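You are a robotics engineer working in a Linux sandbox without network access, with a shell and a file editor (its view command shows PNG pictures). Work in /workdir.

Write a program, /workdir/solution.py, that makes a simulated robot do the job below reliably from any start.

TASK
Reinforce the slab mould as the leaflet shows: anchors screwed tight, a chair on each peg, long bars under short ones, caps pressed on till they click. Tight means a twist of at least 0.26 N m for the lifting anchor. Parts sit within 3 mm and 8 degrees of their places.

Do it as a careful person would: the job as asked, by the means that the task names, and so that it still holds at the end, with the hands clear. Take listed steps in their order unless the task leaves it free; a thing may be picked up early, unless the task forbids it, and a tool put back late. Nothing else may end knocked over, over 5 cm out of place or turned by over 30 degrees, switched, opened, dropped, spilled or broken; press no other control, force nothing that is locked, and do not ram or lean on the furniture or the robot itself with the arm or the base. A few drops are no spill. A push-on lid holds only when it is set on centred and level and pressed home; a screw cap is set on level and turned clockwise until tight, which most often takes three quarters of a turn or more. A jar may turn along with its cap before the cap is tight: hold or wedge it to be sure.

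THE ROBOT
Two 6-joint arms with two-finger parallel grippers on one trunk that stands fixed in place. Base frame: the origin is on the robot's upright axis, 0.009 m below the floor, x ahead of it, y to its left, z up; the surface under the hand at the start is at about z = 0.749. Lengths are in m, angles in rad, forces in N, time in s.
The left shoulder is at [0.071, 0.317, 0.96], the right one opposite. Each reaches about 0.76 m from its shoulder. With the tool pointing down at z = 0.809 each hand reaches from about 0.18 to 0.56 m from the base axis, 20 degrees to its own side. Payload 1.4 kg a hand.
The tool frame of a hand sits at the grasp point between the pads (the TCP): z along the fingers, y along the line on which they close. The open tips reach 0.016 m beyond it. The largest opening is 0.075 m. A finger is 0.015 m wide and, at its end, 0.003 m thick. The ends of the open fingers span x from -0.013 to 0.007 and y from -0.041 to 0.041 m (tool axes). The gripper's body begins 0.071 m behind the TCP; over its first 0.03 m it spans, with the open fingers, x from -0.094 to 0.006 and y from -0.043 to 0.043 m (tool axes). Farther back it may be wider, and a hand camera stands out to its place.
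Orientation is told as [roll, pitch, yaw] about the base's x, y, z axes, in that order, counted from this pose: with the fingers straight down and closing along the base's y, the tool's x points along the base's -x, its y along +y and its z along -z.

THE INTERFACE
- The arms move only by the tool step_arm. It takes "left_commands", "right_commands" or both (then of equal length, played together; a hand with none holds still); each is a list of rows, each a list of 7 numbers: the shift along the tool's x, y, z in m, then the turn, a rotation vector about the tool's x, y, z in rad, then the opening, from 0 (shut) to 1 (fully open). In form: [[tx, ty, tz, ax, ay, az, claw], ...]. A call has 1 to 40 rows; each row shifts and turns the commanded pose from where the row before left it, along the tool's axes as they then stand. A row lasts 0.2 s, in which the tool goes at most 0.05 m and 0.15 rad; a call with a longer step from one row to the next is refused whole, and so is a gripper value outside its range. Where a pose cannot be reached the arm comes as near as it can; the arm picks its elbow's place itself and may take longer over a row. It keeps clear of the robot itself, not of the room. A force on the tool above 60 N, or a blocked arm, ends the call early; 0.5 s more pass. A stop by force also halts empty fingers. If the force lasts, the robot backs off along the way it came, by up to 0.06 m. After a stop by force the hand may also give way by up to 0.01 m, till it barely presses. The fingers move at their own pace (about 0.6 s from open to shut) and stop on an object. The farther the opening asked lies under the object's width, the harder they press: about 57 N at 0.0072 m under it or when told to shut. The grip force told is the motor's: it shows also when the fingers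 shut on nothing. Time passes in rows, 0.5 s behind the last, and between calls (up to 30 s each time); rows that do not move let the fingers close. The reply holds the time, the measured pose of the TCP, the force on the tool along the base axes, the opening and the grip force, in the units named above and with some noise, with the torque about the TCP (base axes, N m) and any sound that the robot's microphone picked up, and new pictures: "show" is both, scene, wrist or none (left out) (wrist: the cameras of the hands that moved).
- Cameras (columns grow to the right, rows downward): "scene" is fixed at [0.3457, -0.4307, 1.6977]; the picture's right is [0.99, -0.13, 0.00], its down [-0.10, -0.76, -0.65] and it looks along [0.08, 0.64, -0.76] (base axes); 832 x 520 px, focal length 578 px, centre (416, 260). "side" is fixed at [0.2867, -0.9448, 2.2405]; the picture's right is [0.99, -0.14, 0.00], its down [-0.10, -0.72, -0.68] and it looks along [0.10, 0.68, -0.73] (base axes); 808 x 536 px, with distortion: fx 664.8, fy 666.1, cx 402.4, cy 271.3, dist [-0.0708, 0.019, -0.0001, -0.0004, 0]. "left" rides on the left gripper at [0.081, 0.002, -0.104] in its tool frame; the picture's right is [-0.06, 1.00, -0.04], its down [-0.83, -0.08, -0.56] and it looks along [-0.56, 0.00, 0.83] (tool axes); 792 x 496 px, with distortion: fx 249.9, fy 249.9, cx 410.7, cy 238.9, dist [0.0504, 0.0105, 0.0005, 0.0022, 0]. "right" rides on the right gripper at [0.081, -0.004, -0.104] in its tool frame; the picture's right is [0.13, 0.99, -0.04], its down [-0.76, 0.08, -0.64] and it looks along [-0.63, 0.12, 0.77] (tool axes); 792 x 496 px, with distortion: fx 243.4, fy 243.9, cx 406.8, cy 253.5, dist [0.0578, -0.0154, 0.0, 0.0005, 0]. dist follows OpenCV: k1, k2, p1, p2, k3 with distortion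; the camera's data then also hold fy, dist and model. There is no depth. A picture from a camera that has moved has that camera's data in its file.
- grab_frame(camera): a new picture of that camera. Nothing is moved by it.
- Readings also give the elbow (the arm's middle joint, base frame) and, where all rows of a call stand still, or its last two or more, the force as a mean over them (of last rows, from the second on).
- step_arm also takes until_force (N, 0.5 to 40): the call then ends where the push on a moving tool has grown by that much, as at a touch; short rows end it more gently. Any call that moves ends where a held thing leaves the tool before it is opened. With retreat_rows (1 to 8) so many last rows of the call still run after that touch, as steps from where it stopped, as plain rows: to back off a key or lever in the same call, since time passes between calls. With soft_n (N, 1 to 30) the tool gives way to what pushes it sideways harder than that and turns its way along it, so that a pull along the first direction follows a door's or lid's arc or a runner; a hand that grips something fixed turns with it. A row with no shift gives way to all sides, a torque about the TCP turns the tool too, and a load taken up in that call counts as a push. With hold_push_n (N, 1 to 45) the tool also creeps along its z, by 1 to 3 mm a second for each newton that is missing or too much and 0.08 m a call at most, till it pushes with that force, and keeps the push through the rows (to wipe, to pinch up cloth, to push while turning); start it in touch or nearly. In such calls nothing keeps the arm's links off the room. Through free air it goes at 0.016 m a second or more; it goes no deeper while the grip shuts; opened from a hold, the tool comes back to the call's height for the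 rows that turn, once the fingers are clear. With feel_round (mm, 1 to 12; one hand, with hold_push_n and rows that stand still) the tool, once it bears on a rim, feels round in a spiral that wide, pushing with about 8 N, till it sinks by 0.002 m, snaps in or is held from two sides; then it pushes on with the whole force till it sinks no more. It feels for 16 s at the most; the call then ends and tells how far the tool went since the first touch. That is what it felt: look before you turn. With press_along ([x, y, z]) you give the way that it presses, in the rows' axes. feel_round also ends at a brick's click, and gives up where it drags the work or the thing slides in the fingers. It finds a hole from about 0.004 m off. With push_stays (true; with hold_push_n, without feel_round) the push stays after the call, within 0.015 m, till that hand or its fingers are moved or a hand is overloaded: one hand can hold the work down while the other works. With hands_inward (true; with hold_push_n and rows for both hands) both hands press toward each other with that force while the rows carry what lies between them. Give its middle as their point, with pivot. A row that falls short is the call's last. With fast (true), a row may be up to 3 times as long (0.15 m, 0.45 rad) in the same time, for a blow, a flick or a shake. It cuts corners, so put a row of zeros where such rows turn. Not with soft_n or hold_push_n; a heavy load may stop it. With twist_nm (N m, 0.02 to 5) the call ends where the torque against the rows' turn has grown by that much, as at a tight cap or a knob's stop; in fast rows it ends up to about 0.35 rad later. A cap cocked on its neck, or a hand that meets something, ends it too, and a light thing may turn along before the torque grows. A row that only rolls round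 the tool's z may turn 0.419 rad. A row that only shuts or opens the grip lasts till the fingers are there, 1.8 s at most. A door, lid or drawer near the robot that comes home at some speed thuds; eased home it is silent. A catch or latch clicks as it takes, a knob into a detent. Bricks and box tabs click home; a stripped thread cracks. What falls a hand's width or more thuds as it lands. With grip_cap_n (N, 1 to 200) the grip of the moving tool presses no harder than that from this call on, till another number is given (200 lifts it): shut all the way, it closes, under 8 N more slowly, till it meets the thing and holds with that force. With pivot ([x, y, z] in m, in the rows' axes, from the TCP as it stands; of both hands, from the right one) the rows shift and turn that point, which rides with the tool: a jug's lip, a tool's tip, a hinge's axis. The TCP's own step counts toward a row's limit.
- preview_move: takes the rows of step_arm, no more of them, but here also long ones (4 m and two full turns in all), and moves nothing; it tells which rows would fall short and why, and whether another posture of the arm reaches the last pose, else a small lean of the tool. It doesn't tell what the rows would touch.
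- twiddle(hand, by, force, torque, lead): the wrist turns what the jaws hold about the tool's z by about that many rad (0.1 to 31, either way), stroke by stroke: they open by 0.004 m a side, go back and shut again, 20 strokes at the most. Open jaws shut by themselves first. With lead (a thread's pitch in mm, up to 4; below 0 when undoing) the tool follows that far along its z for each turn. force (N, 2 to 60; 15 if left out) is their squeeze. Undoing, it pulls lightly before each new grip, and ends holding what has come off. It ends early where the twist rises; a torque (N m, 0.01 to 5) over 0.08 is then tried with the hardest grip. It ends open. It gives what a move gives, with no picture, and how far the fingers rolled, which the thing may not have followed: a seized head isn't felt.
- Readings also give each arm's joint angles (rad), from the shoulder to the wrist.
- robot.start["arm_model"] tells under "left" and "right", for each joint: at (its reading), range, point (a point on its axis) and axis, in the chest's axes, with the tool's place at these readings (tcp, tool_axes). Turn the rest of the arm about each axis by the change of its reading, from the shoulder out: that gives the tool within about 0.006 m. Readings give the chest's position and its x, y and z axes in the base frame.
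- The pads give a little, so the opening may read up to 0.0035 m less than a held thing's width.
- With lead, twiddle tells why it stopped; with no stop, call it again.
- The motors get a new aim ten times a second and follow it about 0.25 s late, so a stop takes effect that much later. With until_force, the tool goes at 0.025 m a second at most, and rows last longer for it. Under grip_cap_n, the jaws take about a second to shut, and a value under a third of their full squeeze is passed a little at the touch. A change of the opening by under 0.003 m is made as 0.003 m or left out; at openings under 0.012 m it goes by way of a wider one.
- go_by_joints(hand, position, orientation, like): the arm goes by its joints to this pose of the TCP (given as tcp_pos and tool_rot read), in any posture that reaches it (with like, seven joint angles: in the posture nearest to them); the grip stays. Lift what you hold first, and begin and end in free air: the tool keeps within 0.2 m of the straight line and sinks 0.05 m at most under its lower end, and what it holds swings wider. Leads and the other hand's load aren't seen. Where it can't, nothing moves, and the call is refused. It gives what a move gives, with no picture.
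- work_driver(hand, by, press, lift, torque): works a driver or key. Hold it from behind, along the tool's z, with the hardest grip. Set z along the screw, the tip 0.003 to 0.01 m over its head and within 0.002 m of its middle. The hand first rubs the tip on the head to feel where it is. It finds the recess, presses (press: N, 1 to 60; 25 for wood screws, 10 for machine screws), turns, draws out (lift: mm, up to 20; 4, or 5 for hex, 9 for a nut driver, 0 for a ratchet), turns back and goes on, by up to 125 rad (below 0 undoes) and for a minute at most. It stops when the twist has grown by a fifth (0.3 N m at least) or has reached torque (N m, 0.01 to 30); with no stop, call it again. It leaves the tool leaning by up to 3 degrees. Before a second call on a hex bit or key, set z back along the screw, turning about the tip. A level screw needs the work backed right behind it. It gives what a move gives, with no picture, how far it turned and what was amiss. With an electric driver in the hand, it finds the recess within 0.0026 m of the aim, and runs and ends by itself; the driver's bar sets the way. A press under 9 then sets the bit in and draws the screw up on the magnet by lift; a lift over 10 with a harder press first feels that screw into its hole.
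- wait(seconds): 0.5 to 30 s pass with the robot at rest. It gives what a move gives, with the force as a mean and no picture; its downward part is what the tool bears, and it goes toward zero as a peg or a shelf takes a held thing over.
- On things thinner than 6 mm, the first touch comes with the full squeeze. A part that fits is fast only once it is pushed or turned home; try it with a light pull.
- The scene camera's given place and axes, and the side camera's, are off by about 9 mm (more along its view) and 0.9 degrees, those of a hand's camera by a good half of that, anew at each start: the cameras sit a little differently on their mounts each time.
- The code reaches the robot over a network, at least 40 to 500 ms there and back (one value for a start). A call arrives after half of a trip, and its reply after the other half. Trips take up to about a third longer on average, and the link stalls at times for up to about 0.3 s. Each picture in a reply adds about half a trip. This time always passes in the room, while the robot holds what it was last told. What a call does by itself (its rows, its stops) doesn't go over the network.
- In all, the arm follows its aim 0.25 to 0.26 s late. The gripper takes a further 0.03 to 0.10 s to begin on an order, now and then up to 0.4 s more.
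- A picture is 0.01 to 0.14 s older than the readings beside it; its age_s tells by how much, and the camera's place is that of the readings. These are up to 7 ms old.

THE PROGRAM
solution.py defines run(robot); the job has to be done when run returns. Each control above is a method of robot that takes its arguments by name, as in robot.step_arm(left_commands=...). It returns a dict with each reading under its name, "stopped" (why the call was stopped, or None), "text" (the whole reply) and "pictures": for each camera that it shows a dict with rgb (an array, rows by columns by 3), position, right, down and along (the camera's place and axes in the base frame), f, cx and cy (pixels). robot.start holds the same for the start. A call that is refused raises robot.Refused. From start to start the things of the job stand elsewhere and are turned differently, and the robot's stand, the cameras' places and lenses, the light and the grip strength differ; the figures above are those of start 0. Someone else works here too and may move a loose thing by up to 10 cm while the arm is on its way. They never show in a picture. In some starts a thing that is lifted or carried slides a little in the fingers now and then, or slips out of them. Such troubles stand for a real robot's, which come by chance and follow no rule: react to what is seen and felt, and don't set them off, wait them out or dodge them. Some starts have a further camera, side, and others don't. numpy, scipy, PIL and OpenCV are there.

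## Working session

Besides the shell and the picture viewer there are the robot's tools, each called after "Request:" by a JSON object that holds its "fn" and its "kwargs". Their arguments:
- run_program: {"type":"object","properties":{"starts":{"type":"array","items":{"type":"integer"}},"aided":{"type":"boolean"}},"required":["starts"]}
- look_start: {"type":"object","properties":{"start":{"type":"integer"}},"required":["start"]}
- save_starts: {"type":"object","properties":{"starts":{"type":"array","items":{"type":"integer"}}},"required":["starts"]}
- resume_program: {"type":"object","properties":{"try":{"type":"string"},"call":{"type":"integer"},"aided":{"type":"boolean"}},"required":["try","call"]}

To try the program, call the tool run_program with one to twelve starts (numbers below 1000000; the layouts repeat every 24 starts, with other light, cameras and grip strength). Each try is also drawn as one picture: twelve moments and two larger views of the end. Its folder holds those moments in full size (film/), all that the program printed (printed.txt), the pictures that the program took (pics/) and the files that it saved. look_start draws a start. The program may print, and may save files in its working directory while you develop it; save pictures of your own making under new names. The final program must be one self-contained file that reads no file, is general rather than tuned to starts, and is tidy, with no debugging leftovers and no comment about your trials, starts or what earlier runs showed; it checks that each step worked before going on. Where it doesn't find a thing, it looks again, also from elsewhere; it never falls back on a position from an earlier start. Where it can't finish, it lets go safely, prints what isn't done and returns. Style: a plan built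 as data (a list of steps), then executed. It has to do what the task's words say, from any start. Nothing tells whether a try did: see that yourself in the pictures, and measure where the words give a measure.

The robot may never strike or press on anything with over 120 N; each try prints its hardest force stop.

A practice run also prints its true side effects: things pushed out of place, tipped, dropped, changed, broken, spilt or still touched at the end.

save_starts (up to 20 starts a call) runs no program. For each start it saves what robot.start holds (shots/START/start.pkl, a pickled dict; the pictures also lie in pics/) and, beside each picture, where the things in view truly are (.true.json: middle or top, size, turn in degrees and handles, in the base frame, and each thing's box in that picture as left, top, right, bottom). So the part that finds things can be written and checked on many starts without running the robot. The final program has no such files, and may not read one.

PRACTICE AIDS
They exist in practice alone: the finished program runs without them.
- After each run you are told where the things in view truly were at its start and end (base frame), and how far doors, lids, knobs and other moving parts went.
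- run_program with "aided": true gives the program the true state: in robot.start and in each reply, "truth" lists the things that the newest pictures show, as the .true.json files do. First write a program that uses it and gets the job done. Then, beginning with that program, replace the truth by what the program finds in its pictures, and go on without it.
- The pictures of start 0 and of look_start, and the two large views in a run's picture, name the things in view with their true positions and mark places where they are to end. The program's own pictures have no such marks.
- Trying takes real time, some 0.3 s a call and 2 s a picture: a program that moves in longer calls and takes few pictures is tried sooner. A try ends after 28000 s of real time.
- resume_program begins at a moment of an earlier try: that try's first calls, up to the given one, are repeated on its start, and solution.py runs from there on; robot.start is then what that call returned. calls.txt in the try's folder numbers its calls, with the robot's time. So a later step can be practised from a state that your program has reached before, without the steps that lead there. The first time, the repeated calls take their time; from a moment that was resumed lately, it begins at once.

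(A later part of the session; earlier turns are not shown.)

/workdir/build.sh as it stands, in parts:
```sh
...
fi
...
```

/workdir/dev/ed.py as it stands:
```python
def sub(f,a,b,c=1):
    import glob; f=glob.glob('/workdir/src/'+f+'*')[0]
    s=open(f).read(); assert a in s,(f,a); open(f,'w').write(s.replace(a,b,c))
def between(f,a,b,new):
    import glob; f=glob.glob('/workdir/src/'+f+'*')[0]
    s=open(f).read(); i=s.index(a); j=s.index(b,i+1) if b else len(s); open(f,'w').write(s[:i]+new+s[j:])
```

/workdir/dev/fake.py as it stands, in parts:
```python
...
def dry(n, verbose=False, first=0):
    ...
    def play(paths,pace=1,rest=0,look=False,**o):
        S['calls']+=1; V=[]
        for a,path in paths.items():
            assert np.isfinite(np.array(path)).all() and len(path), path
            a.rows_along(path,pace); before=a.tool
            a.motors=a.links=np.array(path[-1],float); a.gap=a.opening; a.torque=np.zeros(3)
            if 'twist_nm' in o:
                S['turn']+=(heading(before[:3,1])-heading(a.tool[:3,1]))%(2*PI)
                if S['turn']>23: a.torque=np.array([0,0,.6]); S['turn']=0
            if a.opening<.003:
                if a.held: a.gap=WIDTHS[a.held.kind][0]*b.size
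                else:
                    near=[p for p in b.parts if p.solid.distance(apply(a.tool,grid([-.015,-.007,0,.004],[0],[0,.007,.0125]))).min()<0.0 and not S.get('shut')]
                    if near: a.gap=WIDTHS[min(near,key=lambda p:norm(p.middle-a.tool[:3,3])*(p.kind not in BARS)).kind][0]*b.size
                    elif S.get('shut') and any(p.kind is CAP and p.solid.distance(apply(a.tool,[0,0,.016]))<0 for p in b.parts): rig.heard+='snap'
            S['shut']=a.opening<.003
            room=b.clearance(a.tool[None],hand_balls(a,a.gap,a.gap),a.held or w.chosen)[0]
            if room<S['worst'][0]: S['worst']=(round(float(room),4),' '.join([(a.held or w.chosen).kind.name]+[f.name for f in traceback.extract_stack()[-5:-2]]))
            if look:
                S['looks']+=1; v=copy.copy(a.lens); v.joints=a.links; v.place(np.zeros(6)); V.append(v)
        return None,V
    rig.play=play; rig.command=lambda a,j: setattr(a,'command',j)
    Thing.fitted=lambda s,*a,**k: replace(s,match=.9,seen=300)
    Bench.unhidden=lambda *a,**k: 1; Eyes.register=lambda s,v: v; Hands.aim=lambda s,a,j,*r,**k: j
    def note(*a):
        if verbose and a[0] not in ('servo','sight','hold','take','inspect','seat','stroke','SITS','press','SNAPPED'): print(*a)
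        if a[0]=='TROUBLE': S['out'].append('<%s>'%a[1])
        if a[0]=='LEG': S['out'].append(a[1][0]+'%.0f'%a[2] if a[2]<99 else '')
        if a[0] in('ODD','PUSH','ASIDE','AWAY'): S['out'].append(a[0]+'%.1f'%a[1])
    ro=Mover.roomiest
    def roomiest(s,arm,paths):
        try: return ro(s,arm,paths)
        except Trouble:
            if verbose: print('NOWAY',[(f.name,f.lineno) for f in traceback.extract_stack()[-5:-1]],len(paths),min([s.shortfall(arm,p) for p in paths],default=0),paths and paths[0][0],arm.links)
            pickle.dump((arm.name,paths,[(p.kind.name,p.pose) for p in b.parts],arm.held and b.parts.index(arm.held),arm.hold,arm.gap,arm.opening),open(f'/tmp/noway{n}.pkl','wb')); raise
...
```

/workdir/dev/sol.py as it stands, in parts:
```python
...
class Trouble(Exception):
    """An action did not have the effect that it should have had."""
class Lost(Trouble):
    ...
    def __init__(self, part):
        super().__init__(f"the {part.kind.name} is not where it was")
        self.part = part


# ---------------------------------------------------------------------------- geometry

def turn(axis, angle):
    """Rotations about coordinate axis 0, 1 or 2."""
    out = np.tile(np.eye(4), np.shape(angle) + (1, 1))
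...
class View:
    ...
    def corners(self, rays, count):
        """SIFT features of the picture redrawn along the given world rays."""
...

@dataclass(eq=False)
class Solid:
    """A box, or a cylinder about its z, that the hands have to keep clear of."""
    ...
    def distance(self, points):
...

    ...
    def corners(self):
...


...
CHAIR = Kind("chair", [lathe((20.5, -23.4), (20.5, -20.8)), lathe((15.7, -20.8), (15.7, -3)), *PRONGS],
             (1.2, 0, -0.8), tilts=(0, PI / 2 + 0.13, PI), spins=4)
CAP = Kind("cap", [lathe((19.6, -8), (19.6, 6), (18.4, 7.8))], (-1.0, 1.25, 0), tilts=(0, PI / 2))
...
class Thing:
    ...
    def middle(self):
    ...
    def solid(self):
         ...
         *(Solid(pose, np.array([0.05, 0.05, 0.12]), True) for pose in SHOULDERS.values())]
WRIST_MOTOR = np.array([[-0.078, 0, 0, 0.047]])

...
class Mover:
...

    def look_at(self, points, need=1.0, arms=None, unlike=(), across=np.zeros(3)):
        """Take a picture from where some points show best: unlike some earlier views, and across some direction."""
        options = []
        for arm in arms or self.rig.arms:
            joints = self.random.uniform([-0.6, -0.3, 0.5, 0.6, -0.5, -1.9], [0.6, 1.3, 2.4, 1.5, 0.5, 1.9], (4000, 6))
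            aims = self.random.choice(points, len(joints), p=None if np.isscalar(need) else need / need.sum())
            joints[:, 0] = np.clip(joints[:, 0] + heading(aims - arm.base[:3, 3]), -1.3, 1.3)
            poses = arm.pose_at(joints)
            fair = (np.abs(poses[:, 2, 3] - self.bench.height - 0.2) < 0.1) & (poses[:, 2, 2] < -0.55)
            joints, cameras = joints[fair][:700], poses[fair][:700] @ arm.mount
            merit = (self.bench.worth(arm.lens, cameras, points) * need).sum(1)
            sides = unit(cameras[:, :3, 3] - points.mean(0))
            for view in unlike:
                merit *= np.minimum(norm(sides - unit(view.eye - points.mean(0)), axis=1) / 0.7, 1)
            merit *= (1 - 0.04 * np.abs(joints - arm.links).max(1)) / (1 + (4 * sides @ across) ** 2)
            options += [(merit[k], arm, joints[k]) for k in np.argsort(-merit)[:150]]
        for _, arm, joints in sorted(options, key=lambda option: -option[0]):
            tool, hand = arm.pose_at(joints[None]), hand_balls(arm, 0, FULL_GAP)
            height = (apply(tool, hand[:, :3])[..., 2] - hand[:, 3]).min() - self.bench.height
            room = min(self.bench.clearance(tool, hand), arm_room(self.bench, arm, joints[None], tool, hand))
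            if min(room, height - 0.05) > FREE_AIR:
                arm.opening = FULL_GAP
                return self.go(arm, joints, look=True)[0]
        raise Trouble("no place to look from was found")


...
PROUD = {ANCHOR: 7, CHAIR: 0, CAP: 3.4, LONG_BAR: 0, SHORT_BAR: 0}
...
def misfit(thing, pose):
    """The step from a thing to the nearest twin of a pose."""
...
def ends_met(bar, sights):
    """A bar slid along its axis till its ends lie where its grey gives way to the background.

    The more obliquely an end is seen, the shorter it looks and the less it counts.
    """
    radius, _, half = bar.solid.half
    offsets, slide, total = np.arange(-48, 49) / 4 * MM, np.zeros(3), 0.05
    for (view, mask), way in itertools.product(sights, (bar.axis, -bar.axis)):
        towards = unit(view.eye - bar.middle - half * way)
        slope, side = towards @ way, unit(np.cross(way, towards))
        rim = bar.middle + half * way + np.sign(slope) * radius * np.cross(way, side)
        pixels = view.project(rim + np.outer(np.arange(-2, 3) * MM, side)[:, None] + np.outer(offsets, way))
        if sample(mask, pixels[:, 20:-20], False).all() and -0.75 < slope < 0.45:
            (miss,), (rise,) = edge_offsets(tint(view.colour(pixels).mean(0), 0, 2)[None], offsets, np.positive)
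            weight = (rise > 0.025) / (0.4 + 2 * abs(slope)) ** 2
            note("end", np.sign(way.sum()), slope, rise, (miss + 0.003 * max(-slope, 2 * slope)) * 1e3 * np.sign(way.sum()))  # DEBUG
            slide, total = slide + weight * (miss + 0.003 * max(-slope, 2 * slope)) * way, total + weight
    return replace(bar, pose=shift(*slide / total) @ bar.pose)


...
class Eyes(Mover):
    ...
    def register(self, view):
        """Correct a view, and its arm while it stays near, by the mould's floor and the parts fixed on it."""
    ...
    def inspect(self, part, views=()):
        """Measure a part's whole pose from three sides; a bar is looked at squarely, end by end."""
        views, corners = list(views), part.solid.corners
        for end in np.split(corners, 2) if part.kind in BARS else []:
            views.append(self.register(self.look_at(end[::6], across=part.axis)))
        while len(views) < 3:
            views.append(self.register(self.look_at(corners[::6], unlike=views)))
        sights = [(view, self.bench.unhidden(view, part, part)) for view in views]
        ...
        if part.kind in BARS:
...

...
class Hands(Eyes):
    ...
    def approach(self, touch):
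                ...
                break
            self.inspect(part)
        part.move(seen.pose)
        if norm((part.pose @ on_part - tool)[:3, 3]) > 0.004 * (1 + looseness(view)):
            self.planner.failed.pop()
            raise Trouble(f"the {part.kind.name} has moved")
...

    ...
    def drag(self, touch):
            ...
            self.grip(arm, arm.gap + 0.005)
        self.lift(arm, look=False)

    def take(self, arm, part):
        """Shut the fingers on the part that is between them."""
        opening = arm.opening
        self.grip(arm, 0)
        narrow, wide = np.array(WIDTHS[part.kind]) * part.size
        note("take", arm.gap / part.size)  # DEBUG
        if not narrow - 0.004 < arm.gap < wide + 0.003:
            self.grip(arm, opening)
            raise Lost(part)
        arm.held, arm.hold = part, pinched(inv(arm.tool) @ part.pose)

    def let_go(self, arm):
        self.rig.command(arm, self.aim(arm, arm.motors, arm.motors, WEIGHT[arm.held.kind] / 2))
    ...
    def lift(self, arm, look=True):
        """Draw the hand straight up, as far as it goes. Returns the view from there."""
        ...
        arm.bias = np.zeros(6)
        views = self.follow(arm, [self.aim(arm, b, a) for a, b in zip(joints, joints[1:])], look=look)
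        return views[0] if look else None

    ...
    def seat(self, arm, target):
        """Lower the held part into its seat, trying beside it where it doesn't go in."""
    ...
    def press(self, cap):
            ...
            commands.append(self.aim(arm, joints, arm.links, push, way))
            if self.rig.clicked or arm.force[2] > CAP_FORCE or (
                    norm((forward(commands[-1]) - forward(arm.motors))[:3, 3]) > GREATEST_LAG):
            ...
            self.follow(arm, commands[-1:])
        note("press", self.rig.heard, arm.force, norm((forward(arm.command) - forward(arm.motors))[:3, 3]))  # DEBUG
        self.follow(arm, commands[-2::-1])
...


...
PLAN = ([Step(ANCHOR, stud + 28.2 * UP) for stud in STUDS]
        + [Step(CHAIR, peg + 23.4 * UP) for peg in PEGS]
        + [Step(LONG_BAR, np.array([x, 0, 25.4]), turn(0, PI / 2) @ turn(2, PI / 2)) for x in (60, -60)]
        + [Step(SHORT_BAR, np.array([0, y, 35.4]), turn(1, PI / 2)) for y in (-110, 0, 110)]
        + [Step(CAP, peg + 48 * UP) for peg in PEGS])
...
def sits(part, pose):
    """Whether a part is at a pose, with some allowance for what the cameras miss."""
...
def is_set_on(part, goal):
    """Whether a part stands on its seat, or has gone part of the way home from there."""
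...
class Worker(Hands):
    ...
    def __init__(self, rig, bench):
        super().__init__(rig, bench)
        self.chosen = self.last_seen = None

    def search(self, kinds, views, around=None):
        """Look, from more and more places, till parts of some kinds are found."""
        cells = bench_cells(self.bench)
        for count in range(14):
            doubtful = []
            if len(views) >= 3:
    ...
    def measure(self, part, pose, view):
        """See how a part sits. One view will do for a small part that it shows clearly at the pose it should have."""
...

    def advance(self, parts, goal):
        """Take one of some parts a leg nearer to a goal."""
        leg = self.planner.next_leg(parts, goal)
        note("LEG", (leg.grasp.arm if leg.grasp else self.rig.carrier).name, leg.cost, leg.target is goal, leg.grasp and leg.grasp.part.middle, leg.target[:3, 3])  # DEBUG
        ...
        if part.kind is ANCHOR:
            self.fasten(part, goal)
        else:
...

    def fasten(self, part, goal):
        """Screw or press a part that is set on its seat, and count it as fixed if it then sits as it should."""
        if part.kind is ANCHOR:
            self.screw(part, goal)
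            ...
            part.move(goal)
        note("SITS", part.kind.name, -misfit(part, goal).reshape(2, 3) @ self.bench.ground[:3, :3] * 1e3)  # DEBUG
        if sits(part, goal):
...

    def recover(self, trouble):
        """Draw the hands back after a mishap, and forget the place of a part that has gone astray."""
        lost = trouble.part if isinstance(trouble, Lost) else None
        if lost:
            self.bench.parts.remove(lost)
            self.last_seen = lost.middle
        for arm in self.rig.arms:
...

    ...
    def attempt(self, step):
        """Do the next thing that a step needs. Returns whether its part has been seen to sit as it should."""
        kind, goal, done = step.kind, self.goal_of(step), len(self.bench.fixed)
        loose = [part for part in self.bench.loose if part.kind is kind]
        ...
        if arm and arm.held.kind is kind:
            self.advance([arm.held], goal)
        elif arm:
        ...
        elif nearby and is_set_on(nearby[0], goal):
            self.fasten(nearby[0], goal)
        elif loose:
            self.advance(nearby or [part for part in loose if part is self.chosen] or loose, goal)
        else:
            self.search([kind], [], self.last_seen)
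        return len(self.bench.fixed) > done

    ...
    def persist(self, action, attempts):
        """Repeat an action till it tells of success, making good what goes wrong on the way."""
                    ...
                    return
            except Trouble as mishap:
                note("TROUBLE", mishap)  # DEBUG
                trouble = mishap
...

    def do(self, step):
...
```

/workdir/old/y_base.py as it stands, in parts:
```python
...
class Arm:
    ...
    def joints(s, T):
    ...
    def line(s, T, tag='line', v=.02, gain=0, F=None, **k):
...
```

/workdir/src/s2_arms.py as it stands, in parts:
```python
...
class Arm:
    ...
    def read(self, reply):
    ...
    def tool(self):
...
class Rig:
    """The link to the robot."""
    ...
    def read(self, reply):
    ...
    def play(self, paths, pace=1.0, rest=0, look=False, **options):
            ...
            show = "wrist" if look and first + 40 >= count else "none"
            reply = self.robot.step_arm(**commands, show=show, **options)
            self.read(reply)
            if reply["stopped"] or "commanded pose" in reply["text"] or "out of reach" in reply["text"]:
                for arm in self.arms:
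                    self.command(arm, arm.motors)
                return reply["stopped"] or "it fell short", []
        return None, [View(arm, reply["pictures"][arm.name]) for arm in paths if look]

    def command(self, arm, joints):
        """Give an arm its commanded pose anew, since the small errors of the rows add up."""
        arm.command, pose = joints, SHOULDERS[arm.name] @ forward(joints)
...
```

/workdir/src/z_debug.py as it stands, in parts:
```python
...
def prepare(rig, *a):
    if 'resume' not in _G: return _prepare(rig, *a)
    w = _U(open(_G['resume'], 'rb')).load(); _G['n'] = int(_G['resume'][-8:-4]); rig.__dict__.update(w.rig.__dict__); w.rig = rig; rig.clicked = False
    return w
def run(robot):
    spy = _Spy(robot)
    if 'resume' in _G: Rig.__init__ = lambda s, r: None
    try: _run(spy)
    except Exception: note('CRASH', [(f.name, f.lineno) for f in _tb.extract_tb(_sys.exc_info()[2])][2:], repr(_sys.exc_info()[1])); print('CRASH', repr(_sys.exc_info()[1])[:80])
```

```bash
cd /workdir/dev; python3 - <<'E'
from ed import *
sub('s7','[[-0.078, 0, 0, 0.047]]','[[-0.075, 0, 0, 0.041]]')
sub('s7','across=np.zeros(3)','square_to=np.zeros(3)'); sub('s7','sides @ across','sides @ square_to'); sub('s8b','across=part.axis','square_to=part.axis')
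sub('s7','and across some direction."""','and square to a line."""')
sub('s8b','(rise > 0.025)','(rise > 0.08)'); sub('s8b','2 * slope))','1.5 * slope))',2)
sub('s8b','self.rig.heard','self.rig.clicked')
sub('s8b','for a, b in zip(joints, joints[1:])], look=look)','for a, b in zip(joints, joints[1:])] or [arm.motors], look=look)')
sub('s2','''            reply = self.robot.step_arm(**commands, show=show, **options)
            self.read(reply)
            if reply["stopped"] or "commanded pose" in reply["text"] or "out of reach" in reply["text"]:
                for arm in self.arms:
                    self.command(arm, arm.motors)
                return reply["stopped"] or "it fell short", []
''','''            try:
                reply = self.robot.step_arm(**commands, show=show, **options)
                self.read(reply)
            except self.robot.Refused as refusal:
                reply = {"stopped": f"refused, {refusal}"}
            if reply["stopped"] or "commanded pose" in reply["text"] or "out of reach" in reply["text"]:
                for arm in self.arms:
                    self.command(arm, arm.motors)
                return reply["stopped"] or "it fell short", []
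''')
sub('s9','''        self.chosen = self.last_seen = None
''','''        self.chosen = self.last_seen = None
        self.done = {}

    @property
    def to_do(self):
        return [step for step in PLAN if step not in self.done]
''')
sub('s9','@dataclass\nclass Step','@dataclass(eq=False)\nclass Step')
sub('s9','''        """Draw the hands back after a mishap, and forget the place of a part that has gone astray."""
        lost = trouble.part if isinstance(trouble, Lost) else None
        if lost:
            self.bench.parts.remove(lost)
''','''        """Draw the hands back after a mishap, forget the place of a part that has gone astray, and look for harm."""
        lost = trouble.part if isinstance(trouble, Lost) else None
        if lost:
            self.bench.parts.remove(lost)
''')
sub('s9','''                self.lift(arm, look=False)

    def goal_of''','''                self.lift(arm, look=False)
        if not self.rig.carrier and min(norm(arm.tool[:3, 3] - self.bench.mould.middle) for arm in self.rig.arms) < 0.2:
            self.review()

    def review(self):
        """See whether the chairs that no bar holds yet have been knocked, and take their steps up anew if so."""
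        bars = [part for part in self.bench.fixed if part.kind in BARS]
        for step, chair in list(self.done.items()):
            if chair.kind is CHAIR and all(bar.solid.distance(chair.middle) > 0.01 for bar in bars):
                self.bench.fixed.remove(self.done.pop(step))
                self.measure(chair, self.goal_of(step), self.register(self.look_at(chair.solid.corners[::6])))
                self.accept(chair, step)

    def goal_of''')
between('s9','        note("SITS"','    def recover','''        self.accept(part, step)

    def accept(self, part, step):
        """Count a step as done if its part sits as it should."""
        note("SITS", part.kind.name, -misfit(part, self.goal_of(step)).reshape(2, 3) @ self.bench.ground[:3, :3] * 1e3)  # DEBUG
        if sits(part, self.goal_of(step)):
            self.bench.fixed.append(part)
            self.done[step] = part

''')
sub('s9','''    def fasten(self, part, goal):
        """Screw or press a part that is set on its seat, and count it as fixed if it then sits as it should."""
''','''    def fasten(self, part, step):
        """Screw or press a part that is set on its seat."""
        goal = self.goal_of(step)
''')
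sub('s9','''    def advance(self, parts, goal):
        """Take one of some parts a leg nearer to a goal."""
''','''    def advance(self, parts, step):
        """Take one of some parts a leg nearer to a step's goal."""
        goal = self.goal_of(step)
''')
sub('s9','self.fasten(part, goal)','self.fasten(part, step)')
sub('s9','self.advance([arm.held], goal)','self.advance([arm.held], step)')
sub('s9','self.fasten(nearby[0], goal)','self.fasten(nearby[0], step)')
sub('s9','or loose, goal)','or loose, step)')
sub('s9','kind, goal, done = step.kind, self.goal_of(step), len(self.bench.fixed)','''if step is not self.to_do[0]:
            return True
        kind, goal = step.kind, self.goal_of(step)''')
sub('s9','"""Do the next thing that a step needs. Returns whether its part has been seen to sit as it should."""','"""Do the next thing that a step needs. Returns whether it is done, or an earlier step has to come first."""')
sub('s9','return len(self.bench.fixed) > done','return step in self.done')
sub('s9','except Trouble as mishap:','except MISHAPS as mishap:')
sub('s9','note("TROUBLE", mishap)','note("TROUBLE", mishap, "" if isinstance(mishap, Trouble) else ("CRASH", [(f.name, f.lineno) for f in __import__("traceback").extract_tb(mishap.__traceback__)]))')
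sub('s9','    except Trouble:\n        if len(swings)','    except MISHAPS:\n        if len(swings)')
between('s9','def run(robot):',None,'''def run(robot):
    try:
        worker = prepare(Rig(robot))
    except MISHAPS as mishap:
        print(f"Nothing is done: {mishap}.")
        return
    try:
        while worker.to_do:
            worker.do(worker.to_do[0])
    except MISHAPS as mishap:
        print(f"Stopped: {mishap}. Not done: {'; '.join(map(str, worker.to_do))}.")
    try:
        worker.persist(worker.withdraw, 4)
    except MISHAPS as mishap:
        print(f"The hands are not clear: {mishap}.")
''')
sub('s1','''        self.part = part

''','''        self.part = part


# A fit or a choice that is left with nothing to go by counts as a mishap too.
MISHAPS = (Trouble, ValueError, IndexError)

''')
s=open('fake.py').read().replace("rig.heard+='snap'","rig.clicked=True").replace("rig.play=play;","rig.clicked=False; sol.ends_met=lambda b,s: b; rig.play=play;"); open('fake.py','w').write(s)
E
sed -n 50,70p fake.py; cat f.sh; cd ..; ./build.sh
```

```text
            w.do(step)
        except Trouble as e:
            S['out'][k:]=S['out'][k:k+7]+['FAIL']*(len(S['out'])>k); p=[p for p in b.parts if p.kind is step.kind and p not in b.fixed]
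            for a in rig.arms: a.held=None; a.command=a.motors=a.links=PARKED[a.name].copy()
            if p: p[0].move(w.goal_of(step)); b.fixed.append(p[0])
    print(n,''.join(S['out']),'| calls',S['calls'],'looks',S['looks'],S['worst'],round(time.time()-t),'s',flush=True)
    return w
if __name__=='__main__':
    sol.ATTEMPTS=10; Worker.search=lambda s,*a: s.chosen not in s.bench.parts and s.bench.parts.append(s.chosen)
    dry(sys.argv[1][-3:],len(sys.argv)>2)
#!/bin/bash
# f.sh 242:AN 260:CH ...
export OMP_NUM_THREADS=1 OPENBLAS_NUM_THREADS=1; cd /workdir/dev
echo $@ | xargs -n1 -P2 bash -c 'ONLY=${0#*:} python3 fake.py ${0%:*} $V 2>&1' | tr -s ' ' | cut -c1-330
```

```bash
cd /workdir/dev; python3 - <<'E'
from ed import *
sub('s9','''                self.inspect(part)
                raise Trouble("the cap has not clicked")
''','''                self.inspect(part)
                if part.middle[2] - goal[2, 3] > PROUD[CAP] * part.size / 2 or not is_set_on(part, goal):
                    raise Trouble("the cap has not gone home")
''')
sub('z_',"rig.clicked = False","rig.clicked = False; w.done = dict(zip(PLAN, w.bench.fixed))")
s=open('fake.py').read().replace("b.fixed.append(p[0])","b.fixed.append(p[0]); w.done[step]=p[0]"); open('fake.py','w').write(s)
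E
cd ..; ./build.sh; time dev/f.sh 252:ANCHLOSHCA 260:ANCHLOSHCA 244:LOSH 248:LOSH 241:AN 253:AN
```

```text
252 AN ODD0.7AWAY0.6l5l3l1 ODD0.8r6r5l2 CH r2 r2 l3 r2 PUSH1.6r3 PUSH3.8ODD2.2l2 LO l2 l2 SH l1 l1 l2 CA l2 r2 l2 r2 r2 r4l2 | calls 589 looks 148 (0.0016, 'anchor grasp settle servo') 83 s
244 AN CH LO l5r3 l4r2 SH l4r1 l4r1 l5r2 CA | calls 186 looks 60 (0.0044, 'long bar seat settle servo') 16 s
248 AN CH LO l3 l2 SH l2 l1 l2 CA | calls 109 looks 35 (0.0038, 'long bar seat settle servo') 4 s
241 AN r5r4r1 r5r3l1 CH LO SH CA | calls 161 looks 30 (0.0016, 'anchor advance set_down servo') 21 s
260 AN r4r2 l7l4l1 CH l2 r2 r3l2 r2 PUSH4.0r5r1 PUSH6.6PUSH3.9PUSH0.9r3l1 LO l4 l3 SH l2 l2 l2 CA l2 r2 l2 r2 r2 ODD1.8r3l2 | calls 647 looks 158 (-0.0097, 'chair fetch drag grip') 143 s
253 AN ODD2.1l5r4l1 PUSH2.4l5l1 CH LO SH CA | calls 167 looks 28 (0.0016, 'anchor grasp approach servo') 29 s
real	2m34.770s
user	4m52.986s
sys	0m2.459s
```

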